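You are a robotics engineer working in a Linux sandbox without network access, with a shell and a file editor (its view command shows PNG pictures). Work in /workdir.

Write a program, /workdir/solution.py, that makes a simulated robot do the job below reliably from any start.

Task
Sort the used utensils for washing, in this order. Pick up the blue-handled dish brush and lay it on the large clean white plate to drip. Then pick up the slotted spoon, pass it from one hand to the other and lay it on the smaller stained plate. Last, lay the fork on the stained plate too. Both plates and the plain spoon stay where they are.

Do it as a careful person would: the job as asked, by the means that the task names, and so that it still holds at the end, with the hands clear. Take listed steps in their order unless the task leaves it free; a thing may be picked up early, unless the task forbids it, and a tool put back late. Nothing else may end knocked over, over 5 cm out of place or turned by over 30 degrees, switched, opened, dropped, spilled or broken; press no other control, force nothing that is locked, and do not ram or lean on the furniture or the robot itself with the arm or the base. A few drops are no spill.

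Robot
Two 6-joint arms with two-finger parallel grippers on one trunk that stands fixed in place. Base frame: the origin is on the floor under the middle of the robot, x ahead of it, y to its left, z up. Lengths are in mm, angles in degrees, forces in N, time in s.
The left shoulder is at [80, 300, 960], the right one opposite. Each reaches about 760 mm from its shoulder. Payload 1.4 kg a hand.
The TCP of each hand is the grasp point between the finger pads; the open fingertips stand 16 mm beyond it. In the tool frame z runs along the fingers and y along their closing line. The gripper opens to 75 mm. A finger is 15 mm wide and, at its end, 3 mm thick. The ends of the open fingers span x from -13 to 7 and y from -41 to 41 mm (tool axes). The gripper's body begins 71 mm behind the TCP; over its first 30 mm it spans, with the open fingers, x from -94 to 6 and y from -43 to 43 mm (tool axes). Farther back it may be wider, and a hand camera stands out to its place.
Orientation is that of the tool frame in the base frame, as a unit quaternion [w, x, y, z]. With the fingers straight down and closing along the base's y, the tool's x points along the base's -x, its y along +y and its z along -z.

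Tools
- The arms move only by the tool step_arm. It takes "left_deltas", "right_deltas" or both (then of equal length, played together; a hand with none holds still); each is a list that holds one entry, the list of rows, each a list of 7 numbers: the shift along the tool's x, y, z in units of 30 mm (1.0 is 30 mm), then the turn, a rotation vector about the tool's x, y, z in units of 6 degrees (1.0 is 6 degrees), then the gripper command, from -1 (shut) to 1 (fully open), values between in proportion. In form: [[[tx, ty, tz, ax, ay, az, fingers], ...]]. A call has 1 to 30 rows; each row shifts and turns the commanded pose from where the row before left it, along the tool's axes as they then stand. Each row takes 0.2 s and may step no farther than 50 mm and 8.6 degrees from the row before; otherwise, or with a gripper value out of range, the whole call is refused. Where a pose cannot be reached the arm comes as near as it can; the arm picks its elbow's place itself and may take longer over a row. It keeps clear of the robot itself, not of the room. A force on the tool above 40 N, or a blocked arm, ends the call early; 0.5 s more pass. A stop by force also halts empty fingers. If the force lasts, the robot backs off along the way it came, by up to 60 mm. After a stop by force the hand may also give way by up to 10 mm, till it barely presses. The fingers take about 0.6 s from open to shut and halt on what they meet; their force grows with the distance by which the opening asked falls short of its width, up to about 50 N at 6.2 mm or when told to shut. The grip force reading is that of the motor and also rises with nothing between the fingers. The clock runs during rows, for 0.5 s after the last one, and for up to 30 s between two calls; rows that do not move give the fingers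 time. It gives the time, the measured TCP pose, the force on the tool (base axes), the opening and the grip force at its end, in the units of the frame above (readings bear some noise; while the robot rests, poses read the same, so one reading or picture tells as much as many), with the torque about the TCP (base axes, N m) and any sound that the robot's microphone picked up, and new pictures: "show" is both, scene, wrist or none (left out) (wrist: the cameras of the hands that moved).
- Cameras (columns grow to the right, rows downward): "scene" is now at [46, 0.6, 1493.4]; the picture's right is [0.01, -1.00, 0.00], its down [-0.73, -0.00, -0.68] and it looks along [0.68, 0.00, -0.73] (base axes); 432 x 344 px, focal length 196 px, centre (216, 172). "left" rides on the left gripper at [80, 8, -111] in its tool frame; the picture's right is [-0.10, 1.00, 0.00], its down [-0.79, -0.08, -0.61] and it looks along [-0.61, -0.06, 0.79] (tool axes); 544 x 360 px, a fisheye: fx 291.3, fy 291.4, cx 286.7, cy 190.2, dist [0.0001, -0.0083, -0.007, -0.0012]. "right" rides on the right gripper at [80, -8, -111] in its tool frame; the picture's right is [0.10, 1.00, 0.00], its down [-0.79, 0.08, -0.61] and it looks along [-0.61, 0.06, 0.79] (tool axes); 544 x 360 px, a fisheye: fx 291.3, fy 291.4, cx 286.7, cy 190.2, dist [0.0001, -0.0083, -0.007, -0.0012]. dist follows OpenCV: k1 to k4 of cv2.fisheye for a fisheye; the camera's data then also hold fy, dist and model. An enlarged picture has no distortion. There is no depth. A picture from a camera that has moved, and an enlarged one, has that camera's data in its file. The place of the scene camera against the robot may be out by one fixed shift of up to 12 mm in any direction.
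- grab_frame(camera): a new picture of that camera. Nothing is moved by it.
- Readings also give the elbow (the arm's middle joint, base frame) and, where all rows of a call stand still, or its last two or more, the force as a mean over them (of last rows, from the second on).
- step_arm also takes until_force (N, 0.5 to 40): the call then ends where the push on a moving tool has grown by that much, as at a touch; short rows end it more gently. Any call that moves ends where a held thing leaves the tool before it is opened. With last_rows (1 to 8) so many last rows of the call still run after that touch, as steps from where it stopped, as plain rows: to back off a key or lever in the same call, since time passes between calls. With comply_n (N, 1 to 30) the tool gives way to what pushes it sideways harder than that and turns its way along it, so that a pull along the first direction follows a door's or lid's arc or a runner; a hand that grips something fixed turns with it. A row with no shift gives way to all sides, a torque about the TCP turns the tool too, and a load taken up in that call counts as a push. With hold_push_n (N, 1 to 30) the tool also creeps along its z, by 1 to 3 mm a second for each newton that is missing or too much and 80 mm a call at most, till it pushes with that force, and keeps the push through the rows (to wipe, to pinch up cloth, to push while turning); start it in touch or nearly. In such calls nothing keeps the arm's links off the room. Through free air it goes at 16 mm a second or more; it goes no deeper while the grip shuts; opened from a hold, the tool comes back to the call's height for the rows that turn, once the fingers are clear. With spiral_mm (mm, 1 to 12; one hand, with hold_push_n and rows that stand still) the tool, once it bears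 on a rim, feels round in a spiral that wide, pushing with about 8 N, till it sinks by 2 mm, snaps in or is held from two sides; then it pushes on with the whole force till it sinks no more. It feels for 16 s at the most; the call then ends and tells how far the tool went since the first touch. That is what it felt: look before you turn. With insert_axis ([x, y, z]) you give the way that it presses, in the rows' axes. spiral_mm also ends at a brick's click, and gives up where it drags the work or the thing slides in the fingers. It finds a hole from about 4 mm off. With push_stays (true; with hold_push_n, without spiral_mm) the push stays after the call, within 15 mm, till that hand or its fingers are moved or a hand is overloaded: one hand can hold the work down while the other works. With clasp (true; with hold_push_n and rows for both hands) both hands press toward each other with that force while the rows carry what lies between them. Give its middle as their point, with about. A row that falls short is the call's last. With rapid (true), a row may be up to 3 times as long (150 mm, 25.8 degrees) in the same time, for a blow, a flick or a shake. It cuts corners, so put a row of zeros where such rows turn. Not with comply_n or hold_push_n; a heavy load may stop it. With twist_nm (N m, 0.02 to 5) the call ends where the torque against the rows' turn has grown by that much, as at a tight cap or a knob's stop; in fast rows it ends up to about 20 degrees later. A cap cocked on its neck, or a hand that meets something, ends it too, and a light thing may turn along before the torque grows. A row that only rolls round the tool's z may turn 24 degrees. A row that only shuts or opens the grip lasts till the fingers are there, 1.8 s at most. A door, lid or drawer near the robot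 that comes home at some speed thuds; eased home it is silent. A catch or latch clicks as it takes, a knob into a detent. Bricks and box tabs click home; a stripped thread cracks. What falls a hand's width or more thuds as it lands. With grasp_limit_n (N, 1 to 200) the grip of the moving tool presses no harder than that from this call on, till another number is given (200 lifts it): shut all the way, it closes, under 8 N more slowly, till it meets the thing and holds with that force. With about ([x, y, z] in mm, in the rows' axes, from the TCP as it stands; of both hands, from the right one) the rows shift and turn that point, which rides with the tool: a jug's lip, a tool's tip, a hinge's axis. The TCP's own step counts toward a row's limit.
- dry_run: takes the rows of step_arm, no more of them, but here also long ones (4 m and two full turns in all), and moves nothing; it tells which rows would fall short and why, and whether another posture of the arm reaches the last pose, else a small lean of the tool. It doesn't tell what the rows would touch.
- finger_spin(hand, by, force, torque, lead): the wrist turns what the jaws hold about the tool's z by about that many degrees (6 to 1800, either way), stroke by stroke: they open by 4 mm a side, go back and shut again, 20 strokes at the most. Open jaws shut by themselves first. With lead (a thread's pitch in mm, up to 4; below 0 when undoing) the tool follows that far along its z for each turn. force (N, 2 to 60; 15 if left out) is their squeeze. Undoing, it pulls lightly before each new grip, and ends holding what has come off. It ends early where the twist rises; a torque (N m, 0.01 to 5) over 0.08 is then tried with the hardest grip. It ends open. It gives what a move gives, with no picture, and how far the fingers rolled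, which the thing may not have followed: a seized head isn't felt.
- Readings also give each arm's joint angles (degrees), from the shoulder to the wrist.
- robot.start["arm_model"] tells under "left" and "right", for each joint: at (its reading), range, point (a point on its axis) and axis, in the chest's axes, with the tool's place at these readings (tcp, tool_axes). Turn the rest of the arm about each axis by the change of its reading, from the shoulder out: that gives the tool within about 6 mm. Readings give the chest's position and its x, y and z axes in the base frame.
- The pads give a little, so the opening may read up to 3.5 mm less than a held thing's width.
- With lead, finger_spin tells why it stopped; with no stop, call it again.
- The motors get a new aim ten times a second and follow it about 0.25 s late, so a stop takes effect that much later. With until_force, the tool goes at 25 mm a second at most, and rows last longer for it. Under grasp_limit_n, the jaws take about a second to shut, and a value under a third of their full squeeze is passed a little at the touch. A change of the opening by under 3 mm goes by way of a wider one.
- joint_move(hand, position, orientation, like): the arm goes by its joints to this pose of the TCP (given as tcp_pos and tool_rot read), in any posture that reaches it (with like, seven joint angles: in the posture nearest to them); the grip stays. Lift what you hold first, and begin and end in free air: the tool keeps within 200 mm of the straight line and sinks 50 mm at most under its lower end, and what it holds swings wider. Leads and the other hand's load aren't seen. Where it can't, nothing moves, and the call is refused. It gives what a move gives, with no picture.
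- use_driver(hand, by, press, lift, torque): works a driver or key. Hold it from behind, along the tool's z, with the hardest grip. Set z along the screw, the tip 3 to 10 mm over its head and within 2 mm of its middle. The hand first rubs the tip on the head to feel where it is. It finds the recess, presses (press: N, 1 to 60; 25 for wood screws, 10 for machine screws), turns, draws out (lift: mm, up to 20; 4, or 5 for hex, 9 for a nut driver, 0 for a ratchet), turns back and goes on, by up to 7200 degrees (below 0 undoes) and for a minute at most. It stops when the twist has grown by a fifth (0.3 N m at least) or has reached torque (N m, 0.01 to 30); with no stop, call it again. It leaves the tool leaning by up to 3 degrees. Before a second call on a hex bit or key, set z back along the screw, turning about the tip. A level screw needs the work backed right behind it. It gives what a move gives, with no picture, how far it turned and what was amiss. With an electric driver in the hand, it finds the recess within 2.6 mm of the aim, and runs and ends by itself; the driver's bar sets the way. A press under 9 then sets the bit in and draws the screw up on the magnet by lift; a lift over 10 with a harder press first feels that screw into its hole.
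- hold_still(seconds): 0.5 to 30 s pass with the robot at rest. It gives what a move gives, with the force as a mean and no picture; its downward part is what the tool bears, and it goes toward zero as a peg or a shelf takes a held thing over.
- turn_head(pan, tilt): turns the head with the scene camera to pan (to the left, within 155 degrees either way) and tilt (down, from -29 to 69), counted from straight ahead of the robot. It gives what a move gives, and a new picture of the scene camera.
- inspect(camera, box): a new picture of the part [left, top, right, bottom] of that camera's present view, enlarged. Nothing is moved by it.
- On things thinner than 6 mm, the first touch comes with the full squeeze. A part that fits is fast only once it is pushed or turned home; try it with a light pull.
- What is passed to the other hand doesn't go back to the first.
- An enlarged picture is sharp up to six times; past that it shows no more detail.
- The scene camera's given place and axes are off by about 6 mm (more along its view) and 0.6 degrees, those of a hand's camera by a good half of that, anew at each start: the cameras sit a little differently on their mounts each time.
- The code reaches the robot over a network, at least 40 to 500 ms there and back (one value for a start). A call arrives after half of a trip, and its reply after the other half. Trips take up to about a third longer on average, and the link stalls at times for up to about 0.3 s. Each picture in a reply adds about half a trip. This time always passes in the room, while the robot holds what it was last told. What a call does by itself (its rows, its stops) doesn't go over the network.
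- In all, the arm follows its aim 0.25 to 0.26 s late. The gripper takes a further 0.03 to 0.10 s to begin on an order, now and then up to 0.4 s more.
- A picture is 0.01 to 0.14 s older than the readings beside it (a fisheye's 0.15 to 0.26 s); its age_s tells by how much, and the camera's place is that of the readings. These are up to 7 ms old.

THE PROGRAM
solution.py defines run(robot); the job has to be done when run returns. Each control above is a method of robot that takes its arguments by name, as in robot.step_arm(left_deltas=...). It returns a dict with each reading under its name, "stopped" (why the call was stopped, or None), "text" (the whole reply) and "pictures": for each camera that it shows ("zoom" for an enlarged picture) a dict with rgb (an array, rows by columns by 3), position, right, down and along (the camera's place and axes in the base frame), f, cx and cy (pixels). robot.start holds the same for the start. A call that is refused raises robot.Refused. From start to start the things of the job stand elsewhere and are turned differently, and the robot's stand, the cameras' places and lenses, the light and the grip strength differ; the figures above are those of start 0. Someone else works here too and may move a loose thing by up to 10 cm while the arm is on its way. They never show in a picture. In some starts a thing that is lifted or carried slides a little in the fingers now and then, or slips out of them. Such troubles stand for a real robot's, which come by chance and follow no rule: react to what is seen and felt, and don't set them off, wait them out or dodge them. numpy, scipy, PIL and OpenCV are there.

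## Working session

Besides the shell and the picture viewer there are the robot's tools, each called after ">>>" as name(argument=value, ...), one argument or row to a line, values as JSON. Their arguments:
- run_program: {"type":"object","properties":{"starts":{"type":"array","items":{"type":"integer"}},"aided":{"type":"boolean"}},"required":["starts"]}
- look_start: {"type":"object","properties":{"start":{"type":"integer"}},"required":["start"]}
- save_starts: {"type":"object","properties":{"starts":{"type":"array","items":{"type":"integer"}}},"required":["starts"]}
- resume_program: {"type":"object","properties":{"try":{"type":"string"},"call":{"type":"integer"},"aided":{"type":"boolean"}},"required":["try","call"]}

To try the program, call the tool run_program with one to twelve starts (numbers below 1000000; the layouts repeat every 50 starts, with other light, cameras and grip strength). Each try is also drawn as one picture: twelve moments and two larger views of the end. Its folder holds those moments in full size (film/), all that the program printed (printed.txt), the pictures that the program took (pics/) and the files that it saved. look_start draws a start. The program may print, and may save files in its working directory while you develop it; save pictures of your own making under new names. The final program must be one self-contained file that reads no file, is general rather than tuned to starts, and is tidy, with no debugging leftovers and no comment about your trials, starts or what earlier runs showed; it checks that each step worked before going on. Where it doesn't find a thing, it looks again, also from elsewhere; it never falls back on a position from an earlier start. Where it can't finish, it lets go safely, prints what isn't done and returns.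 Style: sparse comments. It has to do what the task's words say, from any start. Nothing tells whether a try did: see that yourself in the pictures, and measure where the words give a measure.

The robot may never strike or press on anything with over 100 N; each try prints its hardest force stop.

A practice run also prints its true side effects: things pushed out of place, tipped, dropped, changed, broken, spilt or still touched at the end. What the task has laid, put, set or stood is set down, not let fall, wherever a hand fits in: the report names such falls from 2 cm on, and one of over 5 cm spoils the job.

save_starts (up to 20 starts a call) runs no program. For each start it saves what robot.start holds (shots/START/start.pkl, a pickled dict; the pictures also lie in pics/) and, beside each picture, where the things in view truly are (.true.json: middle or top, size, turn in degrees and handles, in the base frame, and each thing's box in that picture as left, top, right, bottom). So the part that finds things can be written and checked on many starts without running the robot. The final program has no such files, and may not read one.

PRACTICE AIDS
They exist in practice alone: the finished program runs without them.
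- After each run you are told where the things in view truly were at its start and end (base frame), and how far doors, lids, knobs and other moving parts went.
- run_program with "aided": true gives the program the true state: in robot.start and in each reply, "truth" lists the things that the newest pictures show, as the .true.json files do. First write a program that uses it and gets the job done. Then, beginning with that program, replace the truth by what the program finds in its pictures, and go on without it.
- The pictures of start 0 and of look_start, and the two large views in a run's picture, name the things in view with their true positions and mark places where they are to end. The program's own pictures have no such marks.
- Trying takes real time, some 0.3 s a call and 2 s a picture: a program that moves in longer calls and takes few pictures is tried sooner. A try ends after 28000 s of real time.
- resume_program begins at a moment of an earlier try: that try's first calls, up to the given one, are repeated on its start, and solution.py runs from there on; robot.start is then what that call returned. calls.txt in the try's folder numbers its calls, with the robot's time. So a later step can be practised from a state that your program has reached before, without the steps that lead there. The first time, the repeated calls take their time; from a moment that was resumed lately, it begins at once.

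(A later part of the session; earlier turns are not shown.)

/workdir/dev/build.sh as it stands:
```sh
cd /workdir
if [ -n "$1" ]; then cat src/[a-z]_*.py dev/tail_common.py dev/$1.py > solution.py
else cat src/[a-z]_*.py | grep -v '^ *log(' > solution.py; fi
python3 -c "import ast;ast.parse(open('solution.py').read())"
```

```bash
cd /workdir; cat src/e_plan.py src/f_task.py; cat dev/tail_common.py dev/t_full.py
```

```text
# ---------------------------------------------------------------- choosing poses

TARGET = {BRUSH: CLEAN_PLATE, SPOON: STAINED_PLATE, FORK: STAINED_PLATE}
ASIDE = {BRUSH: (0,), SPOON: (17,), FORK: (20, 26, 32, 38)}
CARRY = {BRUSH: 50, SPOON: 48, FORK: 58}
USUAL_LEAN = {BRUSH: 15, SPOON: 40, FORK: 20}
# Stations at which a thing may be held, each with its cost.
GRIP_STATIONS = {BRUSH: {0: 0, -20: 2, -40: 6, -60: 14, 20: 3, 40: 8, 60: 16},
                 SPOON: {-42: 0, -48: 10, -74: 18, 14: 0, 22: 3},
                 FORK: {-25: 0, -40: 2, -55: 6, -10: 2, 10: 6, 28: 8}}
SKEWS = (0, -6, 6, -12, 12, -20, 20, -28, 28, -36, 36)
PASSING_LEANS = (36, 40, 44, 48)
BITE = 18
TOO_DEAR = 150


@dataclass
class Grip:
    """The station at which a hand holds a thing, and the hand's pose in the thing's frame."""
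    side: str
    thing: Utensil
    station: float
    hand: np.ndarray

    @property
    def width(self):
        return 2 * self.thing.at(self.station)[1]

    @property
    def point(self):
        return self.thing.spine(self.station)


def hand_at(points, yaw, lean, depth):
    """Hand poses whose fingertips reach depth mm below the points."""
    T = pointing(yaw, lean)
    tips = points + T[..., :3, 2] * (depth / np.cos(np.radians(lean)))[..., None]
    return shift(*tips.T) @ T @ shift(*-FINGERTIP)


class Planner:
    """Picks the cheapest of many poses. A way of taking is a row of station, flip, lean, skew."""

    def __init__(self, world):
        self.world, self.body, self.calibration = world, world.body, world.calibration

    def strain(self, side, hands):
        """A cost that grows toward the joints' limits."""
        margin = self.body.margin(side, hands)
        return 1.5 * np.maximum(8 - margin, 0) + 40 * np.maximum(2 - margin, 0)

    def clearance(self, points, thing, rims=True):
        """For each set of points, its distance from the other utensils and the plates' rims."""
        cloud = [apply(pose, other.hull) for other, pose in self.world.poses.items()
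                 if other is not thing]
        cloud += [self.calibration.rim(plate) for plate in PLATES if rims]
        if not cloud:
            return np.full(len(points), 50.0)
        return np.minimum(cKDTree(np.vstack(cloud)).query(points)[0].min(1), 50)

    def looking(self, side, plate, yaw, lean, height):
        """A pose on the hand's own side from which its camera sees the plate over the fingers."""
        centre = np.array([*self.calibration.centre(plate), self.calibration.counter + 20])
        x, y, leans = grid(np.arange(-200, 101, 10), np.arange(-150, 151, 10), range(0, 36, 5)).T
        hands = shift(*centre) @ shift(x, y, height - 20) @ pointing(yaw * SIGN[side], leans)
        lens = self.body.lens[side]
        uv = project(lens, apply(inverse(hands @ MOUNT[side]), centre))[:, 0]
        unfit = (self.body.margin(side, hands) < 4) | (hands[:, 1, 3] * SIGN[side] > -130)
        cost = norm(uv - [lens["cx"], lens["cy"] - 85]) + abs(leans - lean) + 1e3 * unfit
        return hands[cost.argmin()]

    def taking(self, thing, ways):
        """Hand poses and openings for these ways of taking."""
        station, flip, lean, skew = ways.T
        pose = self.world.poses[thing]
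        points = apply(pose, thing.spine(station))
        depth = np.minimum(points[:, 2] - self.world.ground(points[:, :2]), BITE)
        return (hand_at(points, heading(pose) + flip + skew, lean, depth),
                2 * thing.at(station)[1] + 26 + 0.3 * abs(skew))

    def hand_for(self, thing, way):
        return self.taking(thing, way[None])[0][0]

    def grip_of(self, thing, side, way):
        """The grip that comes of a way of taking, once the fingers have squared the thing up."""
        hand = self.hand_for(thing, way * [1, 1, 1, 0])
        return Grip(side, thing, way[0], inverse(self.world.poses[thing]) @ hand)

    def choose(self, thing, side, to_pass):
        """The best way of taking that lets the thing get to its plate, and its opening; or None."""
        stations = GRIP_STATIONS[thing]
        ways = grid(list(stations), [0, 180], np.arange(0, 48, 3), SKEWS)
        station, flip, lean, skew = ways.T
        hands, openings = self.taking(thing, ways)
        outside = apply(hands, np.array([hand_points(opening) for opening in openings]))
        lying = cKDTree(apply(self.world.poses[thing], thing.hull))
        overhead = lying.query(outside[:, -8:])[0].min(1)
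        cost = (np.array([stations[s] for s in station])
                + 0.3 * abs(lean - USUAL_LEAN[thing]) + 0.8 * abs(skew)
                + self.strain(side, hands) + 0.3 * self.strain(side, shift(z=15) @ hands)
                + 3 * np.maximum(14 - self.clearance(outside, thing), 0)
                + 2 * np.maximum(28 - overhead, 0))
        if to_pass:
            # The free end has to point away from the hand, to leave room for the other.
            cost += TOO_DEAR * (((station > 0) != (flip > 0)) | (lean < 30))
        next_step = self.passing if to_pass else self.laying
        least, choice = TOO_DEAR, None
        for i in np.argsort(cost)[:150]:
            if cost[i] >= least - 8:
                break
            total = cost[i] + next_step(self.grip_of(thing, side, ways[i]))[0]
            if total < least:
                least, choice = total, (ways[i], openings[i])
        log("choose", thing.name, side, choice and choice[0], least)
        return choice

    def laying(self, grip, near=None):
        """The best way to lay the held thing across its plate: cost, hand pose, thing's pose."""
        thing, side, aside = grip.thing, grip.side, np.array(ASIDE[grip.thing])
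        yaws = np.arange(0, 360, 5) if near is None else near + np.arange(-5, 6, 5)
        yaw, across, along = grid(yaws, np.union1d(aside, -aside), np.arange(-24, 25, 8)).T
        centre = self.calibration.centre(TARGET[thing])
        flat = shift(*centre) @ turn("z", yaw) @ shift(along, across)
        roll = np.full(len(yaw), rolling(self.world.poses[thing]))
        poses = self.world.resting(thing, np.c_[flat[:, :2, 3], yaw, roll])
        outside = apply(poses @ grip.hand, hand_points(grip.width + 14))
        over = outside[..., 2] - self.world.ground(outside[..., :2])
        lift = np.maximum(-over.min(1), 0)
        hands = shift(z=lift) @ poses @ grip.hand
        points = np.concatenate([outside, apply(poses, thing.hull)], 1)
        cost = (self.strain(side, hands) + 0.3 * self.strain(side, shift(z=35) @ hands)
                + 0.04 * along ** 2 + 0.5 * (abs(across) - aside[0]) + 0.3 * lift
                + 0.05 * norm(joints(side, hands)[:, 4:] - [90, 0])
                + 2 * np.maximum(12 - over[:, -8:].min(1), 0)
                + 4 * np.maximum(12 - self.clearance(points, thing, rims=False), 0))
        i = cost.argmin()
        return cost[i], hands[i], poses[i]

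    def passing(self, grip):
        """The best way to offer the spoon to the other hand: cost, spoon's pose, the other grip."""
        sign, other = SIGN[grip.side], OTHER[grip.side]
        station, flip = (20.0, 0) if grip.hand[0, 2] > 0 else (-66.0, 180)
        plates_x = min(self.calibration.centre(plate)[0] for plate in PLATES)
        x, y, yaw, lean = grid(plates_x + np.arange(-100, 41, 20), sign * np.arange(-140, 61, 20),
                               sign * np.arange(60, 121, 10), PASSING_LEANS).T
        rolled = turn("x", rolling(self.world.poses[SPOON]))
        height = self.calibration.counter + CARRY[SPOON] - apply(rolled, SPOON.hull)[:, 2].min()
        poses = (shift(x, y, height) @ turn("z", yaw + flip) @ rolled
                 @ shift(-(station + grip.station) / 2))
        givers = poses @ grip.hand
        takers = hand_at(apply(poses, SPOON.spine(station))[:, 0], yaw + 180, lean, 8)
        grips = [Grip(other, SPOON, station, inverse(pose) @ taker)
                 for pose, taker, _ in zip(poses, takers, PASSING_LEANS)]
        giving, taking = apply(givers, hand_points(20)), apply(takers, hand_points(20))
        across = turn("z", yaw)[:, None, :3, 0]
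        gap = (taking * across).sum(2).min(1) - (giving * across).sum(2).max(1)
        over_plate = self.world.ground(apply(poses, SPOON.hull)[..., :2]) > self.calibration.counter
        cost = (self.strain(grip.side, givers) + self.strain(other, takers)
                + self.strain(other, shift(z=30) @ takers) + 0.8 * np.maximum(22 - gap, 0) ** 2
                + 0.15 * np.maximum(plates_x - x, 0) + 0.01 * abs(y) + 0.1 * abs(sign * yaw - 90)
                + 0.3 * abs(lean - 38) + 10 * over_plate.mean(1)
                + 2 * np.maximum(30 - self.clearance(np.hstack([giving, taking]), SPOON), 0)
                + np.resize([self.laying(taken)[0] for taken in grips], len(x)))
        i = cost.argmin()
        return cost[i], poses[i], grips[i % len(grips)]


# ---------------------------------------------------------------- the job

TRIES = 12
# Yaw, lean and height over the counter of the hands while they look at the plates.
SURVEY = ((0, 20, 135), (45, 25, 110), (-40, 20, 110), (80, 35, 130))
STEPS = {BRUSH: "laying the dish brush on the large plate",
         SPOON: "passing the slotted spoon and laying it on the stained plate",
         FORK: "laying the fork on the stained plate"}


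def drawn_back(hand, back, up=0):
    """The hand's pose raised, and drawn back toward its camera's side."""
    behind = np.cross(hand[:3, 1], [0, 0, -1.0])
    return shift(*(back * behind / norm(behind) + [0, 0, up])) @ hand


class Job:
    def __init__(self, robot):
        self.body = Body(robot)
        self.world = World(self.body)
        self.planner = Planner(self.world)
        self.calibration = self.body.calibration
        self.troubles = (Setback, robot.Refused)
        self.passed_to = None
        self.laid = set()

    def find_plates(self):
        for pan in (0, 15, -15):
            self.body.turn_head(pan, HEAD_TILT)
            if all(self.world.find_plate(plate) for plate in PLATES):
                return
        raise Setback("the plates are not to be seen")

    def survey(self, looks):
        """Calibrates each arm on the plate before it; true if its views agree with one another."""
        plates = {self.world.side_of(plate): plate for plate in PLATES}
        fingers_seen, misfits = set(), []
        for look in looks:
            self.body.move({side: self.planner.looking(side, plate, *look)
                            for side, plate in plates.items()})
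            for side, plate in plates.items():
                if side not in fingers_seen and self.world.see_fingers(side):
                    fingers_seen.add(side)
                if not self.world.see_plate(plate, side):
                    misfits.append(side)
                    self.world.follow_plate(plate)
        for side in SIDES:
            self.world.orient(side)
        log("survey", fingers_seen, misfits, self.calibration.counter)
        return all(misfits.count(side) < 2 for side in SIDES)

    def prepare(self):
        uncalibrated = self.calibration.save()
        self.body.park(*SIDES)
        for first in range(len(SURVEY)):
            self.calibration.restore(uncalibrated)
            self.find_plates()
            agreed = False
            with suppress(*self.troubles):
                agreed = self.survey(SURVEY[first:] + SURVEY[:first])
            self.body.park(*SIDES)
            if agreed:
                return

    def check_hold(self, grip):
        log("hold", grip.side, self.body.width(grip.side), grip.width)
        if not 1.5 < self.body.width(grip.side) < grip.width + 14:
            raise Setback(f"the {grip.side} hand does not hold the {grip.thing.name}")

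    def carry(self, grip):
        self.check_hold(grip)
        self.body.load[grip.side] = apply(inverse(grip.hand), grip.thing.hull)

    def release(self, side, by):
        self.body.load[side] = NO_LOAD
        self.body.fingers(side, min(self.body.width(side) + by, 75))

    def withdraw(self, side):
        hand = self.body.hand(side)
        for back, up in ((0, 25), (70, 55)):
            self.body.move({side: self.body.raised(side, drawn_back(hand, back), up)}, 15)
        self.body.park(side)

    def let_go(self):
        """Sets down whatever a hand still holds, and takes both hands out of the way."""
        body = self.body
        for side in SIDES:
            if len(body.load[side]) and body.width(side) > 1.5:
                points = body.underside(side)
                body.lower(side, (points[:, 2] - self.world.ground(points[:, :2])).min(), 8, 2.5)
            if body.opening[side] == 0:
                self.release(side, 20)
            if body.command[side][2, 3] < self.calibration.counter + 150:
                self.withdraw(side)

    def choose(self, thing, to_pass):
        """The hand that is to pick the thing up, its way of taking and its opening."""
        layer = self.world.side_of(TARGET[thing])
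        sides = (OTHER[layer], layer) if to_pass else (layer, OTHER[layer])
        for side in [self.passed_to] if thing is SPOON and not to_pass else sides:
            choice = self.planner.choose(thing, side, to_pass)
            if choice:
                return side, *choice
        raise Setback(f"the {thing.name} is out of reach")

    def reach_down(self, thing, side, hand):
        """Brings the open fingers about the thing; where it lies flat, till they touch down."""
        body = self.body
        body.settle(side, hand, axes=(1, 1, 0))
        tip = apply(hand, FINGERTIP)[0]
        ground = self.world.ground(tip[:2])
        if tip[2] - ground > 3:
            body.move({side: hand}, 6)
            body.settle(side, hand, 3)
            return
        touched = body.lower(side, body.hand(side)[2, 3] - hand[2, 3], 11, 5)
        log("touch", touched, (body.hand(side) - hand)[:3, 3])
        if body.hand(side)[2, 3] > hand[2, 3] + 9:
            raise Setback(f"the fingers were held up over the {thing.name}")
        if touched and ground == self.calibration.counter:
            self.calibration.feel_counter(side, body.reading(side), body.width(side))

    def pick(self, thing, to_pass):
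        body, planner = self.body, self.planner
        side, way, opening = self.choose(thing, to_pass)
        body.opening[side] = opening
        body.move({side: body.raised(side, drawn_back(planner.hand_for(thing, way), 30), 55)})
        self.world.orient(side)
        self.world.follow(thing, side, 100, 30)
        body.move({side: shift(z=16) @ planner.hand_for(thing, way)}, 12)
        self.world.follow(thing, side, 40, 10)
        self.reach_down(thing, side, planner.hand_for(thing, way))
        grip = planner.grip_of(thing, side, way)
        body.fingers(side, 0)
        self.carry(grip)
        body.rise(side, CARRY[thing], 10)
        self.check_hold(grip)
        return grip

    def review(self, grip):
        """Looks how the thing sits in the hand now; gives that grip and how far it has shifted."""
        thing, hand = grip.thing, self.body.hand(grip.side)
        self.check_hold(grip)
        expected = hand @ inverse(grip.hand)
        view = self.body.close_up("scene", apply(expected, thing.hull), 0.2)
        pose = self.world.in_air(thing, expected, view, grip.point, (12, 4, 3, 3, 10, 2))
        station = apply(inverse(pose) @ expected, grip.point)[0, 0]
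        grip = Grip(grip.side, thing, station, inverse(pose) @ hand)
        self.carry(grip)
        return grip, norm(apply(pose - expected, thing.hull)).max()

    def hand_over(self, given):
        body, giver, taker = self.body, given.side, OTHER[given.side]
        for _ in range(3):
            cost, spoon, taken = self.planner.passing(given)
            log("passing", cost, spoon[:3, 3], heading(spoon))
            if cost > TOO_DEAR:
                raise Setback("the other hand can't take it as it is held")
            body.move({giver: spoon @ given.hand}, 20)
            self.world.orient(giver)
            body.settle(giver, spoon @ given.hand, 4)
            given, shifted = self.review(given)
            if shifted < 12:
                break
        spoon = body.hand(giver) @ inverse(given.hand)
        body.opening[taker] = taken.width + 34
        body.move({taker: body.raised(taker, drawn_back(spoon @ taken.hand, 80), 55)})
        self.world.orient(taker)
        for back, up in ((25, 35), (0, 16)):
            body.move({taker: drawn_back(spoon @ taken.hand, back, up)}, 15)
            spoon = self.world.in_air(SPOON, spoon, body.frame(taker), taken.point,
                                      (6, 6, 5, 2, 3, 2))
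        self.check_hold(given)
        body.move({taker: spoon @ taken.hand}, 6)
        body.settle(taker, spoon @ taken.hand)
        log('taker off', (body.hand(taker) - spoon @ taken.hand)[:3, 3])
        body.fingers(taker, 0)
        self.carry(taken)
        self.release(giver, 26)
        self.check_hold(taken)
        self.passed_to = taker
        self.withdraw(giver)
        return self.review(taken)[0]

    def lay(self, grip):
        body, side, thing, plate = self.body, grip.side, grip.thing, TARGET[grip.thing]
        for _ in range(4):
            cost, hand, pose = self.planner.laying(grip)
            log("laying", cost, pose[:3, 3], heading(pose))
            if cost > TOO_DEAR:
                raise Setback(f"the {plate.name} is out of reach")
            clear = self.calibration.counter + CARRY[thing] - apply(pose, thing.hull)[:, 2].min()
            body.move({side: body.raised(side, hand, clear)}, 20)
            moved = self.world.follow_plate(plate, side)
            self.world.orient(side)
            grip, shifted = self.review(grip)
            if not moved and shifted < 15:
                break
        _, hand, pose = self.planner.laying(grip, heading(pose))
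        body.move({side: shift(z=12) @ hand}, 8)
        body.settle(side, hand, 3, axes=(1, 1, 0))
        self.check_hold(grip)
        body.lower(side, body.hand(side)[2, 3] - hand[2, 3], 7, 1.5)
        log("lay touch", (body.hand(side) - hand)[:3, 3])
        self.release(side, 14)
        self.world.poses[thing] = pose
        self.laid.add(thing)
        body.park(side)

    def sort(self, thing):
        """Brings the thing to its plate, starting over after each setback; true once it's there."""
        plate, upset = TARGET[thing], False
        for _ in range(TRIES):
            try:
                if upset:
                    self.let_go()
                    self.world.poses.pop(thing, None)
                self.world.follow_plate(plate)
                self.world.find(thing, thing.rolls if upset else (0,))
                upset = False
                if thing in self.laid and self.world.lies_on(thing, plate):
                    return True
                self.laid.discard(thing)
                to_pass = thing is SPOON and not self.passed_to
                grip = self.pick(thing, to_pass)
                self.lay(self.hand_over(grip) if to_pass else grip)
            except self.troubles as trouble:
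                print(f"Starting over with the {thing.name}: {trouble}")
                log(f"SETBACK {thing.name}: {trouble}")
                upset = True
        self.laid.discard(thing)
        return False

    def work(self):
        """Does the steps in order, then goes through them again to see that they still hold."""
        self.prepare()
        for thing in STEPS:
            with suppress(Setback):
                self.world.find(thing)
        for thing in [*STEPS] * 2:
            if not self.sort(thing):
                return


def run(robot):
    job = Job(robot)
    try:
        job.work()
    except job.troubles as trouble:
        print(trouble)
    with suppress(*job.troubles):
        job.let_go()
    for thing, step in STEPS.items():
        if thing not in job.laid:
            print("Not done:", step)


# ======== development harness ========
import pickle, time, hashlib, traceback
np.set_printoptions(precision=1, suppress=True, linewidth=170)
def _strip(r):
    r = dict(r)
    r['pictures'] = {k: {**p, 'rgb': hashlib.md5(np.ascontiguousarray(p['rgb']).tobytes()).hexdigest()} for k, p in (r.get('pictures') or {}).items()}
    return r
LOG = []; REC = None
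def log(*a):
    LOG.append('%3d ' % (len(REC.calls) if REC else 0) + ' '.join(('%.2f' % x) if isinstance(x, (float, np.floating)) else str(x) for x in a))
class Recorder:
    def __init__(self, robot):
        self._r = robot; self.start = robot.start; self.Refused = robot.Refused; self.calls = []
        self.truth = {t['name']: t for t in robot.start.get('truth') or []}
    def __getattr__(self, name):
        def call(**k):
            r = getattr(self._r, name)(**k)
            self.calls.append((name, k, _strip(r)))
            self.truth.update({t['name']: t for t in r.get('truth') or []})
            for l in r['text'].split('\n'):
                if any(w in l for w in ('out of reach', 'stopped', 'sound', 'heard', 'clear of', 'short')): log('  !', l[:200])
            return r
        return call
    def dump(self):
        if type(self._r).__name__ != 'Replay':
            pickle.dump((_strip(self.start), self.calls), open('rec.pkl', 'wb'))
            open('log.txt', 'w').write('\n'.join(LOG) + '\n')
_run = run
def run(robot):
    global REC
    rec = REC = Recorder(robot)
    try: main(rec)
    except Exception: print(traceback.format_exc()[-900:])
    finally: rec.dump()
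_see_rims = Calibration.see_rims
def _logged(self, view, reading, plates):
    x0, P0 = self.save()
    ok = _see_rims(self, view, reading, plates)
    log('rim', view.camera, '%.0f' % ((self.x - x0) @ np.linalg.solve(P0, self.x - x0)) if ok else 'FAIL')
    return ok
Calibration.see_rims = _logged
def main(robot):
    _run(robot)
```

```bash
cd /workdir; sh dev/build.sh t_full; wc -l solution.py; cat dev/sum.py; ls runs | tail -30; ls dev
```

```text
1400 solution.py
import sys,glob,re
for d in sorted(glob.glob('runs/%s_*'%sys.argv[1]),key=lambda d:int(d.split('start')[1])):
    L=[l.rstrip() for l in open(d+'/log.txt')];o=[]
    def vals(key):
        r={}
        for l in L:
            m=re.match(r'\s*\d+ %s (dish brush|slotted spoon|fork) (-?[\d.]+)'%key,l)
            if m: r.setdefault(m[1],[]).append(float(m[2]))
        return key+' '+'/'.join('%.2f'%min(r[k])if k in r else '-' for k in ('dish brush','slotted spoon','fork'))
    z=lambda key:' '.join(('' if 'False' not in l else '!')+re.findall(r'-?[\d.]+',l)[-1] for l in L if re.match(r'\s*\d+ '+key,l))
    print(d.split('_')[1],vals('find'),vals('follow'),vals('in_air'),'| touch',z('touch'),'| lay',z('lay touch'),'| taker',z('taker'),'| r',[re.findall(r'[\d.]+',l)[-1] for l in L if 'lies_on' in l][-3:])
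    for l in L:
        if any(w in l for w in ('SETBACK',' ! ','refound')) or ('survey' in l and (l.count("'")!=4 or '[]' not in l)): print('    ',l[:170])
    f=[l.split()[2][0]+l.split()[0]+':'+l.split()[3] for l in L if ' rim ' in l and ('FAIL' in l or float(l.split()[3])>20)]
    if f: print('     rims',' '.join(f))
012_start8
012_start9
013_start14
013_start15
013_start16
013_start17
013_start18
013_start20
013_start25
013_start26
013_start27
013_start29
013_start35
013_start39
014_start13
014_start15
014_start17
014_start19
014_start21
014_start22
014_start23
014_start24
014_start25
014_start28
014_start29
014_start35
015_start15
016_start15
016_start25
016_start35
base.py
build.sh
cal.py
calls.py
clean_v1.py
desc.py
ed.py
fing.py
fit0.py
fit1.py
fit2.py
fits.py
k0.py
kin.py
lag.py
lifts.py
m0.png
m1.py
m12.png
m24.png
m36.png
mc.py
mont.py
mount.py
obs.pkl
ov.py
p1.py
replay.py
rims.py
shape0.py
shape1.py
shape2.py
src_v1
sum.py
t_full.py
t_grip.py
t_survey.py
tab.py
tail_common.py
v.png
v1.png
v_0left.png
v_0right.png
v_1left.png
v_1right.png
v_2left.png
v_2right.png
views0.pkl
```

>>> run_program(
  starts=[63,67,69,71,72,73,74,78,80,81,82,83],
  aided=true,
)

```text
start 63: the program ran to its end; ended at 313 s after 204 calls; force stops 0; side effects: none; picture: runs/017_start63/film.png
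truly, at the start (base frame, mm): dish brush middle [637.0, -161.0, 888.0], turned -156.0 degrees; dinner plate middle [493.0, -402.0, 880.0], turned 99.0 degrees; slotted spoon middle [526.0, 3.0, 878.0], turned -3.0 degrees; used plate middle [478.0, 173.0, 878.0], turned 75.0 degrees; fork middle [512.0, 394.0, 878.0], turned -59.0 degrees; top bench drawer unit drawer middle [618.0, 150.0, 744.0], slid to 0.0 (shut 0.0, open 475.0); left bench cupboard door middle [419.0, -283.0, 491.0], turned to 0.0 degrees (shut 0.0, open 108.0); second bench drawer unit drawer middle [618.0, 150.0, 609.0], slid to 0.0 (shut 0.0, open 475.0)
truly, at the end (base frame, mm): dish brush middle [493.0, -403.0, 908.0], turned 170.0 degrees; dinner plate middle [493.0, -402.0, 880.0], turned 99.0 degrees; slotted spoon middle [485.0, 189.0, 890.0], turned 166.0 degrees; used plate middle [478.0, 173.0, 878.0], turned 75.0 degrees; fork middle [475.0, 148.0, 887.0], turned -9.0 degrees
truly, parts that move: top bench drawer unit drawer slides from 0 (shut) to 475 (open) mm: 0 at the start, 0 to 0 on the way, 0 at the end; left bench cupboard door turns from 0 (shut) to 108 (open) degrees: 0 at the start, 0 to 0 on the way, 0 at the end; second bench drawer unit drawer slides from 0 (shut) to 475 (open) mm: 0 at the start, 0 to 0 on the way, 0 at the end; third bench drawer unit drawer slides from 0 (shut) to 475 (open) mm: 0 at the start, 0 to 0 on the way, 0 at the end
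Starting over with the dish brush: the dish brush is no longer where it was
Starting over with the fork: stopped in row 10 (left hand): the held thing left the tool; the commanded pose is now the measured one

start 67: the program ran to its end; ended at 310 s after 203 calls; force stops 0; side effects: none; picture: runs/017_start67/film.png
truly, at the start (base frame, mm): dish brush middle [445.0, -85.0, 888.0], turned 178.0 degrees; dinner plate middle [444.0, -293.0, 880.0], turned -99.0 degrees; slotted spoon middle [427.0, 35.0, 878.0], turned -17.0 degrees; used plate middle [500.0, 213.0, 878.0], turned -90.0 degrees; fork middle [440.0, 430.0, 878.0], turned -59.0 degrees; top bench drawer unit drawer middle [568.0, 200.0, 744.0], slid to 0.0 (shut 0.0, open 475.0)
truly, at the end (base frame, mm): dish brush middle [439.0, -295.0, 908.0], turned -179.0 degrees; dinner plate middle [438.0, -291.0, 880.0], turned -104.0 degrees; slotted spoon middle [502.0, 231.0, 890.0], turned 170.0 degrees; used plate middle [500.0, 213.0, 878.0], turned -90.0 degrees; fork middle [511.0, 190.0, 886.0], turned -7.0 degrees
truly, parts that move: top bench drawer unit drawer slides from 0 (shut) to 475 (open) mm: 0 at the start, 0 to 0 on the way, 0 at the end; second bench drawer unit drawer slides from 0 (shut) to 475 (open) mm: 0 at the start, 0 to 0 on the way, 0 at the end; red stop button slides from 0 (shut) to 4 (open) mm: -0 at the start, -0 to -0 on the way, -0 at the end; green wash button slides from 0 (shut) to 4 (open) mm: -0 at the start, -0 to -0 on the way, -0 at the end; belt switch turns from 0 (shut) to 50 (open) degrees: 0 at the start, 0 to 0 on the way, 0 at the end; left bench cupboard door turns from 0 (shut) to 108 (open) degrees: 0 at the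 start, 0 to 0 on the way, 0 at the end; third bench drawer unit drawer slides from 0 (shut) to 475 (open) mm: 0 at the start, 0 to 0 on the way, 0 at the end
Starting over with the dish brush: stopped in row 9 (right hand): the held thing left the tool; the commanded pose is now the measured one

start 69: the program ran to its end; ended at 251 s after 188 calls; force stops 0; side effects: none; picture: runs/017_start69/film.png
truly, at the start (base frame, mm): dish brush middle [576.0, -80.0, 888.0], turned 0.0 degrees; dinner plate middle [527.0, -284.0, 880.0], turned -173.0 degrees; slotted spoon middle [538.0, 4.0, 878.0], turned 5.0 degrees; used plate middle [497.0, 243.0, 878.0], turned 105.0 degrees; fork middle [512.0, 490.0, 878.0], turned 62.0 degrees; top bench drawer unit drawer middle [568.0, 250.0, 744.0], slid to 0.0 (shut 0.0, open 475.0)
truly, at the end (base frame, mm): dish brush middle [528.0, -280.0, 908.0], turned 1.0 degrees; dinner plate middle [527.0, -284.0, 880.0], turned -173.0 degrees; slotted spoon middle [502.0, 261.0, 890.0], turned 176.0 degrees; used plate middle [497.0, 243.0, 878.0], turned 105.0 degrees; fork middle [509.0, 222.0, 886.0], turned -2.0 degrees
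truly, parts that move: top bench drawer unit drawer slides from 0 (shut) to 475 (open) mm: 0 at the start, 0 to 0 on the way, 0 at the end; second bench drawer unit drawer slides from 0 (shut) to 475 (open) mm: 0 at the start, 0 to 0 on the way, 0 at the end; third bench drawer unit drawer slides from 0 (shut) to 475 (open) mm: 0 at the start, 0 to 0 on the way, 0 at the end; red stop button slides from 0 (shut) to 4 (open) mm: -0 at the start, -0 to -0 on the way, -0 at the end; green wash button slides from 0 (shut) to 4 (open) mm: -0 at the start, -0 to -0 on the way, -0 at the end; belt switch turns from 0 (shut) to 50 (open) degrees: 0 at the start, 0 to 0 on the way, 0 at the end; main switch turns from 0 (shut) to 90 (open) degrees: 0 at the start, 0 to 0 on the way, 0 at the end

start 71: the program ran to its end; ended at 259 s after 183 calls; force stops 0; side effects: none; picture: runs/017_start71/film.png
truly, at the start (base frame, mm): dish brush middle [526.0, -128.0, 888.0], turned 10.0 degrees; dinner plate middle [537.0, -373.0, 880.0], turned -74.0 degrees; slotted spoon middle [492.0, -35.0, 878.0], turned -178.0 degrees; used plate middle [459.0, 169.0, 878.0], turned -65.0 degrees; fork middle [410.0, 441.0, 878.0], turned 151.0 degrees; top bench drawer unit drawer middle [568.0, 250.0, 744.0], slid to 0.0 (shut 0.0, open 475.0)
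truly, at the end (base frame, mm): dish brush middle [541.0, -372.0, 908.0], turned -9.0 degrees; dinner plate middle [537.0, -373.0, 880.0], turned -74.0 degrees; slotted spoon middle [468.0, 151.0, 890.0], turned -21.0 degrees; used plate middle [461.0, 168.0, 878.0], turned -65.0 degrees; fork middle [473.0, 194.0, 888.0], turned 165.0 degrees
truly, parts that move: top bench drawer unit drawer slides from 0 (shut) to 475 (open) mm: 0 at the start, 0 to 0 on the way, 0 at the end; second bench drawer unit drawer slides from 0 (shut) to 475 (open) mm: 0 at the start, 0 to 0 on the way, 0 at the end; left bench cupboard door turns from 0 (shut) to 108 (open) degrees: 0 at the start, 0 to 0 on the way, 0 at the end; red stop button slides from 0 (shut) to 4 (open) mm: -0 at the start, -0 to -0 on the way, -0 at the end; third bench drawer unit drawer slides from 0 (shut) to 475 (open) mm: 0 at the start, 0 to 0 on the way, 0 at the end
Starting over with the fork: the fork is no longer where it was

start 72: the program ran to its end; ended at 250 s after 162 calls; force stops 0; side effects: none; picture: runs/017_start72/film.png
truly, at the start (base frame, mm): dish brush middle [532.0, -180.0, 888.0], turned 0.0 degrees; dinner plate middle [512.0, -443.0, 880.0], turned -146.0 degrees; slotted spoon middle [552.0, -90.0, 878.0], turned 0.0 degrees; used plate middle [436.0, 102.0, 878.0], turned -73.0 degrees; fork middle [411.0, 355.0, 878.0], turned 42.0 degrees
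truly, at the end (base frame, mm): dish brush middle [515.0, -444.0, 908.0], turned -19.0 degrees; dinner plate middle [512.0, -443.0, 880.0], turned -145.0 degrees; slotted spoon middle [442.0, 119.0, 890.0], turned 154.0 degrees; used plate middle [436.0, 102.0, 878.0], turned -73.0 degrees; fork middle [440.0, 79.0, 886.0], turned -21.0 degrees
truly, parts that move: top bench drawer unit drawer slides from 0 (shut) to 475 (open) mm: 0 at the start, 0 to 0 on the way, 0 at the end; second bench drawer unit drawer slides from 0 (shut) to 475 (open) mm: 0 at the start, 0 to 0 on the way, 0 at the end; left bench cupboard door turns from 0 (shut) to 108 (open) degrees: 0 at the start, 0 to 0 on the way, 0 at the end; third bench drawer unit drawer slides from 0 (shut) to 475 (open) mm: 0 at the start, 0 to 0 on the way, 0 at the end

start 73: the program ran to its end; ended at 311 s after 177 calls; force stops 0; side effects: none; picture: runs/017_start73/film.png
truly, at the start (base frame, mm): dish brush middle [610.0, -80.0, 888.0], turned 0.0 degrees; dinner plate middle [501.0, -278.0, 880.0], turned 87.0 degrees; slotted spoon middle [630.0, 10.0, 878.0], turned 0.0 degrees; used plate middle [537.0, 167.0, 878.0], turned -172.0 degrees; fork middle [482.0, 455.0, 878.0], turned 4.0 degrees; top bench drawer unit drawer middle [568.0, 250.0, 744.0], slid to 0.0 (shut 0.0, open 475.0)
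truly, at the end (base frame, mm): dish brush middle [506.0, -280.0, 908.0], turned 2.0 degrees; dinner plate middle [501.0, -278.0, 880.0], turned 87.0 degrees; slotted spoon middle [544.0, 184.0, 890.0], turned 165.0 degrees; used plate middle [537.0, 167.0, 878.0], turned -172.0 degrees; fork middle [549.0, 146.0, 885.0], turned -13.0 degrees
truly, parts that move: top bench drawer unit drawer slides from 0 (shut) to 475 (open) mm: 0 at the start, 0 to 0 on the way, 0 at the end; second bench drawer unit drawer slides from 0 (shut) to 475 (open) mm: 0 at the start, 0 to 0 on the way, 0 at the end; red stop button slides from 0 (shut) to 4 (open) mm: -0 at the start, -0 to -0 on the way, -0 at the end; green wash button slides from 0 (shut) to 4 (open) mm: -0 at the start, -0 to -0 on the way, -0 at the end; third bench drawer unit drawer slides from 0 (shut) to 475 (open) mm: 0 at the start, 0 to 0 on the way, 0 at the end

start 74: the program ran to its end; ended at 432 s after 239 calls; force stops 0; side effects: none; picture: runs/017_start74/film.png
truly, at the start (base frame, mm): dish brush middle [456.0, -80.0, 888.0], turned 0.0 degrees; dinner plate middle [428.0, -313.0, 880.0], turned -29.0 degrees; slotted spoon middle [514.0, -11.0, 878.0], turned 176.0 degrees; used plate middle [478.0, 261.0, 878.0], turned -119.0 degrees; fork middle [484.0, 479.0, 878.0], turned 140.0 degrees; top bench drawer unit drawer middle [568.0, 250.0, 744.0], slid to 0.0 (shut 0.0, open 475.0)
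truly, at the end (base frame, mm): dish brush middle [429.0, -312.0, 908.0], turned 1.0 degrees; dinner plate middle [428.0, -313.0, 880.0], turned -29.0 degrees; slotted spoon middle [498.0, 245.0, 891.0], turned -6.0 degrees; used plate middle [479.0, 261.0, 878.0], turned -118.0 degrees; fork middle [487.0, 287.0, 889.0], turned 178.0 degrees
truly, parts that move: top bench drawer unit drawer slides from 0 (shut) to 475 (open) mm: 0 at the start, 0 to 0 on the way, 0 at the end; second bench drawer unit drawer slides from 0 (shut) to 475 (open) mm: 0 at the start, 0 to 0 on the way, 0 at the end; left bench cupboard door turns from 0 (shut) to 108 (open) degrees: 0 at the start, 0 to 0 on the way, 0 at the end; third bench drawer unit drawer slides from 0 (shut) to 475 (open) mm: 0 at the start, 0 to 0 on the way, 0 at the end; main switch turns from 0 (shut) to 90 (open) degrees: 0 at the start, 0 to 0 on the way, 0 at the end; belt switch turns from 0 (shut) to 50 (open) degrees: 0 at the start, 0 to 0 on the way, 0 at the end; green wash button slides from 0 (shut) to 4 (open) mm: -0 at the start, -0 to -0 on the way, -0 at the end; red stop button slides from 0 (shut) to 4 (open) mm: -0 at the start, -0 to -0 on the way, -0 at the end
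Starting over with the slotted spoon: the right hand does not hold the slotted spoon
Starting over with the slotted spoon: the slotted spoon is no longer where it was
Starting over with the slotted spoon: the right hand does not hold the slotted spoon

start 78: the program ran to its end; ended at 342 s after 228 calls; force stops 0; side effects: none; picture: runs/017_start78/film.png
truly, at the start (base frame, mm): dish brush middle [427.0, -117.0, 888.0], turned 11.0 degrees; dinner plate middle [418.0, -347.0, 880.0], turned 101.0 degrees; slotted spoon middle [455.0, 56.0, 878.0], turned -170.0 degrees; used plate middle [381.0, 221.0, 878.0], turned -177.0 degrees; fork middle [436.0, 431.0, 878.0], turned -106.0 degrees; top bench drawer unit drawer middle [568.0, 250.0, 744.0], slid to 0.0 (shut 0.0, open 475.0)
truly, at the end (base frame, mm): dish brush middle [423.0, -347.0, 908.0], turned -9.0 degrees; dinner plate middle [418.0, -347.0, 880.0], turned 101.0 degrees; slotted spoon middle [391.0, 204.0, 890.0], turned -16.0 degrees; used plate middle [383.0, 221.0, 878.0], turned -177.0 degrees; fork middle [394.0, 247.0, 889.0], turned 169.0 degrees
truly, parts that move: top bench drawer unit drawer slides from 0 (shut) to 475 (open) mm: 0 at the start, 0 to 0 on the way, 0 at the end; second bench drawer unit drawer slides from 0 (shut) to 475 (open) mm: 0 at the start, 0 to 0 on the way, 0 at the end; left bench cupboard door turns from 0 (shut) to 108 (open) degrees: 0 at the start, 0 to 0 on the way, 0 at the end; right bench cupboard door turns from 0 (shut) to 108 (open) degrees: 0 at the start, 0 to 0 on the way, 0 at the end; third bench drawer unit drawer slides from 0 (shut) to 475 (open) mm: 0 at the start, 0 to 0 on the way, 0 at the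 end
Starting over with the fork: stopped in row 2 (left hand): the held thing left the tool; the commanded pose is now the measured one
Starting over with the fork: stopped in row 1 (left hand): the held thing left the tool; the commanded pose is now the measured one

start 80: the program ran to its end; ended at 281 s after 178 calls; force stops 0; side effects: none; picture: runs/017_start80/film.png
truly, at the start (base frame, mm): dish brush middle [623.0, -130.0, 888.0], turned 0.0 degrees; dinner plate middle [559.0, -399.0, 880.0], turned 146.0 degrees; slotted spoon middle [643.0, -40.0, 878.0], turned 0.0 degrees; used plate middle [525.0, 162.0, 878.0], turned 45.0 degrees; fork middle [556.0, 407.0, 878.0], turned -117.0 degrees; top bench drawer unit drawer middle [568.0, 200.0, 744.0], slid to 0.0 (shut 0.0, open 475.0)
truly, at the end (base frame, mm): dish brush middle [565.0, -400.0, 908.0], turned -13.0 degrees; dinner plate middle [559.0, -399.0, 880.0], turned 146.0 degrees; slotted spoon middle [532.0, 178.0, 890.0], turned 166.0 degrees; used plate middle [525.0, 162.0, 878.0], turned 45.0 degrees; fork middle [533.0, 136.0, 889.0], turned 169.0 degrees
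truly, parts that move: top bench drawer unit drawer slides from 0 (shut) to 475 (open) mm: 0 at the start, 0 to 0 on the way, 0 at the end; second bench drawer unit drawer slides from 0 (shut) to 475 (open) mm: 0 at the start, 0 to 0 on the way, 0 at the end; red stop button slides from 0 (shut) to 4 (open) mm: -0 at the start, -0 to -0 on the way, -0 at the end; green wash button slides from 0 (shut) to 4 (open) mm: -0 at the start, -0 to -0 on the way, -0 at the end; third bench drawer unit drawer slides from 0 (shut) to 475 (open) mm: 0 at the start, 0 to 0 on the way, 0 at the end; belt switch turns from 0 (shut) to 50 (open) degrees: 0 at the start, 0 to 0 on the way, 0 at the end; main switch turns from 0 (shut) to 90 (open) degrees: 0 at the start, 0 to 0 on the way, 0 at the end

start 81: the program ran to its end; ended at 265 s after 184 calls; force stops 0; side effects: none; picture: runs/017_start81/film.png
truly, at the start (base frame, mm): dish brush middle [574.0, -211.0, 888.0], turned 155.0 degrees; dinner plate middle [470.0, -472.0, 880.0], turned -170.0 degrees; slotted spoon middle [528.0, -89.0, 878.0], turned 178.0 degrees; used plate middle [446.0, 117.0, 878.0], turned -2.0 degrees; fork middle [471.0, 430.0, 878.0], turned 24.0 degrees; top bench drawer unit drawer middle [568.0, 200.0, 744.0], slid to 0.0 (shut 0.0, open 475.0)
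truly, at the end (base frame, mm): dish brush middle [465.0, -470.0, 908.0], turned 156.0 degrees; dinner plate middle [470.0, -472.0, 880.0], turned -170.0 degrees; slotted spoon middle [451.0, 97.0, 890.0], turned -26.0 degrees; used plate middle [448.0, 116.0, 878.0], turned -3.0 degrees; fork middle [460.0, 134.0, 886.0], turned -20.0 degrees
truly, parts that move: top bench drawer unit drawer slides from 0 (shut) to 475 (open) mm: 0 at the start, 0 to 0 on the way, 0 at the end; second bench drawer unit drawer slides from 0 (shut) to 475 (open) mm: 0 at the start, 0 to 0 on the way, 0 at the end; right bench cupboard door turns from 0 (shut) to 108 (open) degrees: 0 at the start, 0 to 0 on the way, 0 at the end; left bench cupboard door turns from 0 (shut) to 108 (open) degrees: 0 at the start, 0 to 0 on the way, 0 at the end; third bench drawer unit drawer slides from 0 (shut) to 475 (open) mm: 0 at the start, 0 to 0 on the way, 0 at the end
Starting over with the slotted spoon: the slotted spoon is no longer where it was

start 82: the program ran to its end; ended at 281 s after 176 calls; force stops 0; side effects: none; picture: runs/017_start82/film.png
truly, at the start (base frame, mm): dish brush middle [636.0, -130.0, 888.0], turned 0.0 degrees; dinner plate middle [511.0, -356.0, 880.0], turned -112.0 degrees; slotted spoon middle [656.0, -40.0, 878.0], turned 0.0 degrees; used plate middle [590.0, 125.0, 878.0], turned 89.0 degrees; fork middle [587.0, 423.0, 878.0], turned 84.0 degrees; top bench drawer unit drawer middle [618.0, 200.0, 744.0], slid to 0.0 (shut 0.0, open 475.0); left bench cupboard door middle [419.0, -233.0, 491.0], turned to 0.0 degrees (shut 0.0, open 108.0); second bench drawer unit drawer middle [618.0, 200.0, 609.0], slid to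 0.0 (shut 0.0, open 475.0)
truly, at the end (base frame, mm): dish brush middle [517.0, -355.0, 908.0], turned -10.0 degrees; dinner plate middle [511.0, -356.0, 880.0], turned -112.0 degrees; slotted spoon middle [580.0, 112.0, 890.0], turned 161.0 degrees; used plate middle [590.0, 125.0, 878.0], turned 89.0 degrees; fork middle [607.0, 149.0, 887.0], turned -19.0 degrees
truly, parts that move: top bench drawer unit drawer slides from 0 (shut) to 475 (open) mm: 0 at the start, 0 to 0 on the way, 0 at the end; left bench cupboard door turns from 0 (shut) to 108 (open) degrees: 0 at the start, 0 to 0 on the way, 0 at the end; second bench drawer unit drawer slides from 0 (shut) to 475 (open) mm: 0 at the start, 0 to 0 on the way, 0 at the end; red stop button slides from 0 (shut) to 4 (open) mm: -0 at the start, -0 to -0 on the way, -0 at the end; green wash button slides from 0 (shut) to 4 (open) mm: -0 at the start, -0 to -0 on the way, -0 at the end; third bench drawer unit drawer slides from 0 (shut) to 475 (open) mm: 0 at the start, 0 to 0 on the way, 0 at the end; belt switch turns from 0 (shut) to 50 (open) degrees: 0 at the start, 0 to 0 on the way, 0 at the end; main switch turns from 0 (shut) to 90 (open) degrees: 0 at the start, 0 to 0 on the way, 0 at the end

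start 83: the program ran to its end; ended at 257 s after 169 calls; force stops 0; side effects: none; picture: runs/017_start83/film.png
truly, at the start (base frame, mm): dish brush middle [515.0, -103.0, 888.0], turned 172.0 degrees; dinner plate middle [498.0, -417.0, 880.0], turned 141.0 degrees; slotted spoon middle [544.0, -8.0, 878.0], turned -175.0 degrees; used plate middle [456.0, 192.0, 878.0], turned 23.0 degrees; fork middle [464.0, 442.0, 878.0], turned 82.0 degrees; top bench drawer unit drawer middle [568.0, 200.0, 744.0], slid to 0.0 (shut 0.0, open 475.0)
truly, at the end (base frame, mm): dish brush middle [491.0, -418.0, 908.0], turned 165.0 degrees; dinner plate middle [498.0, -417.0, 880.0], turned 141.0 degrees; slotted spoon middle [471.0, 175.0, 890.0], turned -15.0 degrees; used plate middle [458.0, 190.0, 878.0], turned 24.0 degrees; fork middle [468.0, 214.0, 887.0], turned -10.0 degrees
truly, parts that move: top bench drawer unit drawer slides from 0 (shut) to 475 (open) mm: 0 at the start, 0 to 0 on the way, 0 at the end; second bench drawer unit drawer slides from 0 (shut) to 475 (open) mm: 0 at the start, 0 to 0 on the way, 0 at the end; left bench cupboard door turns from 0 (shut) to 108 (open) degrees: 0 at the start, 0 to 0 on the way, 0 at the end; right bench cupboard door turns from 0 (shut) to 108 (open) degrees: 0 at the start, 0 to 0 on the way, 0 at the end; third bench drawer unit drawer slides from 0 (shut) to 475 (open) mm: 0 at the start, 0 to 0 on the way, 0 at the end; belt switch turns from 0 (shut) to 50 (open) degrees: 0 at the start, 0 to 0 on the way, 0 at the end
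```

```bash
cd /workdir; python3 dev/sum.py 017; cat runs/017_start67/log.txt | sed -n 1,80p | grep -v ' rim '
```

```text
start63 find 0.65/0.62/0.74 follow 0.42/0.65/0.64 in_air 0.55/0.61/0.60 | touch 0.8 -0.1 0.7 | lay 0.4 -2.9 -0.9 | taker 1.2 | r ['2.5', '17.', '26.3']
      52 SETBACK dish brush: the dish brush is no longer where it was
     158   ! stopped in row 10 (left hand): the held thing left the tool; the commanded pose is now the measured one
     158 SETBACK fork: stopped in row 10 (left hand): the held thing left the tool; the commanded pose is now the measured one
start67 find 0.73/0.60/0.78 follow 0.82/0.70/0.67 in_air 0.65/0.65/0.62 | touch 1.9 -2.1 | lay 0.6 -1.2 -0.4 | taker 0.2 | r ['3.7', '19.3', '25.5']
      59   ! stopped in row 9 (right hand): the held thing left the tool; the commanded pose is now the measured one
      59 SETBACK dish brush: stopped in row 9 (right hand): the held thing left the tool; the commanded pose is now the measured one
     107 plate refound large plate [-6.5  1.5]
     rims s86:FAIL s91:FAIL s105:FAIL l166:FAIL
start69 find 0.81/0.67/0.74 follow 0.55/0.59/0.69 in_air 0.78/0.59/0.60 | touch 1.5 0.6 | lay -1.2 0.3 2.8 | taker 0.1 | r ['6.2', '18.9', '24.1']
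start71 find 0.79/0.70/0.77 follow 0.82/0.57/0.66 in_air 0.75/0.57/0.73 | touch -0.2 0.2 | lay 1. -2.4 0.4 | taker -0.2 | r ['7.9', '21.5', '27.']
     131 plate refound stained plate [ 1.6 -0.6]
     137 SETBACK fork: the fork is no longer where it was
     rims s129:FAIL
start72 find 0.82/0.64/0.77 follow 0.82/0.68/0.62 in_air 0.72/0.63/0.61 | touch 0.3 1.4 | lay -1.5 -0.8 1.2 | taker 0. | r ['6.9', '18.9', '23.4']
start73 find 0.79/0.61/0.74 follow 0.67/0.70/0.70 in_air 0.79/0.62/0.61 | touch 0.8 0.1 | lay 1.2 -1.8 0.9 | taker 1. | r ['9.1', '17.6', '23.5']
start74 find 0.79/0.70/0.78 follow 0.82/0.50/0.84 in_air 0.79/0.69/0.76 | touch 0.7 -0. 0.5 -1.9 | lay -1.4 -4.8 0.2 | taker 1.7 | r ['4.5', '28.3', '26.2']
      88 SETBACK slotted spoon: the right hand does not hold the slotted spoon
     105 SETBACK slotted spoon: the slotted spoon is no longer where it was
     132 SETBACK slotted spoon: the right hand does not hold the slotted spoon
start78 find 0.78/0.72/0.61 follow 0.82/0.57/0.68 in_air 0.78/0.65/0.77 | touch 0.9 1.4 1.4 1.7 | lay -2.5 -3.3 -0.7 | taker 1.2 | r ['9.2', '20.6', '27.']
     134 plate refound stained plate [ 2.2 -0. ]
     152   ! stopped in row 2 (left hand): the held thing left the tool; the commanded pose is now the measured one
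     152 SETBACK fork: stopped in row 2 (left hand): the held thing left the tool; the commanded pose is now the measured one
     179   ! stopped in row 1 (left hand): the held thing left the tool; the commanded pose is now the measured one
     179 SETBACK fork: stopped in row 1 (left hand): the held thing left the tool; the commanded pose is now the measured one
     rims s132:FAIL
start80 find 0.79/0.60/0.68 follow 0.67/0.64/0.75 in_air 0.76/0.63/0.70 | touch 0.3 1.9 | lay -2.8 1.5 -1.5 | taker 1.4 | r ['9.3', '17.4', '26.9']
start81 find 0.70/0.73/0.78 follow 0.78/0.48/0.63 in_air 0.61/0.57/0.72 | touch 0.4 -0.3 | lay -0.3 -5.2 -2. | taker 1.6 | r ['10.', '22.1', '19.3']
      77 SETBACK slotted spoon: the slotted spoon is no longer where it was
     144 plate refound stained plate [ 2.3 -0.6]
     rims s6:FAIL s142:FAIL
start82 find 0.78/0.64/0.78 follow 0.67/0.60/0.60 in_air 0.78/0.58/0.71 | touch 1.3 -0.4 | lay -4.9 -2.6 -0.6 | taker -1.1 | r ['10.3', '19.2', '26.9']
start83 find 0.71/0.70/0.75 follow 0.82/0.51/0.69 in_air 0.57/0.65/0.71 | touch 0.5 0.6 | lay -2.7 -2.9 -0.3 | taker -0.1 | r ['11.2', '22.6', '24.2']
     130 plate refound stained plate [ 2.5 -1.7]
     rims s128:FAIL
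 22 survey {'right', 'left'} [] 869.01
 29 find dish brush 0.75 0.00
 37 find slotted spoon 0.77 0.00
 45 find fork 0.78 0.00
 47 find dish brush 0.73 0.00
 47 choose dish brush right [  0. 180.  15.   0.] 0.03
 50 follow dish brush 0.83 [-6.7 -0.3 -0. ] 0.36
 52 follow dish brush 0.84 [ 2.1 -0.3  0. ] -0.34
 56 hold right 19.90 18.15
 58 hold right 19.90 18.15
 58 laying 0.03 [ 442.6 -296.4  889.7] 180.00
 59   ! stopped in row 9 (right hand): the held thing left the tool; the commanded pose is now the measured one
 59 SETBACK dish brush: stopped in row 9 (right hand): the held thing left the tool; the commanded pose is now the measured one
 70 find dish brush 0.75 -3.68
 70 choose dish brush right [  0. 180.  15.   0.] 0.02
 73 follow dish brush 0.82 [-7.3  0.7  0. ] -0.37
 75 follow dish brush 0.83 [ 1.1 -0.6  0. ] -0.36
 83 hold right 20.30 18.15
 84 hold right 20.30 18.15
 84 laying 0.01 [ 442.2 -296.6  889.7] 180.00
 88 hold right 20.30 18.15
 89 in_air dish brush 0.65 [ 4.9 -1.4 -2.   1.3 -6.6 -1.7]
 89 hold right 20.30 18.86
 89 laying 0.10 [ 441.  -295.8  892. ] 180.00
 93 hold right 20.30 18.86
 94 in_air dish brush 0.67 [-0.6 -0.3  0.6 -0.5 -0.  -0.4]
 94 hold right 20.30 18.77
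 95 hold right 20.30 18.77
100 lay touch [0.  0.1 0.6]
107 plate refound large plate [-6.5  1.5]
108 find dish brush 0.73 -3.68
108 lies_on dish brush [132.8 118.3   3.4]
110 find slotted spoon 0.76 0.00
110 choose slotted spoon right [-42.   0.  39.   0.] 6.22
114 follow slotted spoon 0.72 [-1.5  0.4 -0.2] 0.75
116 follow slotted spoon 0.70 [4.1 0.6 0. ] -0.13
122 touch True [0.3 0.1 1.9]
123 hold right 15.10 15.15
125 hold right 15.10 15.15
125 passing 5.91 [474.   11.  920.2] 90.00
128 hold right 15.10 15.15
129 in_air slotted spoon 0.83 [-2.1  0.6 -1.  -1.8  1.8 -0.8]
129 hold right 15.10 15.05
133 in_air slotted spoon 0.65 [ 2.8  1.6  3.3  0.4 -0.1  0.2]
135 in_air slotted spoon 0.70 [-0.3  0.2 -1.   1.3  0.5  0.6]
135 hold right 15.10 15.05
138 taker off [ 0.  -1.1  0.2]
139 hold left 9.20 8.65
140 hold left 9.20 8.65
143 hold left 9.20 8.65
144 in_air slotted spoon 0.79 [-1.8  0.9 -1.7 -0.3 -0.9  0.4]
144 hold left 9.20 9.19
```

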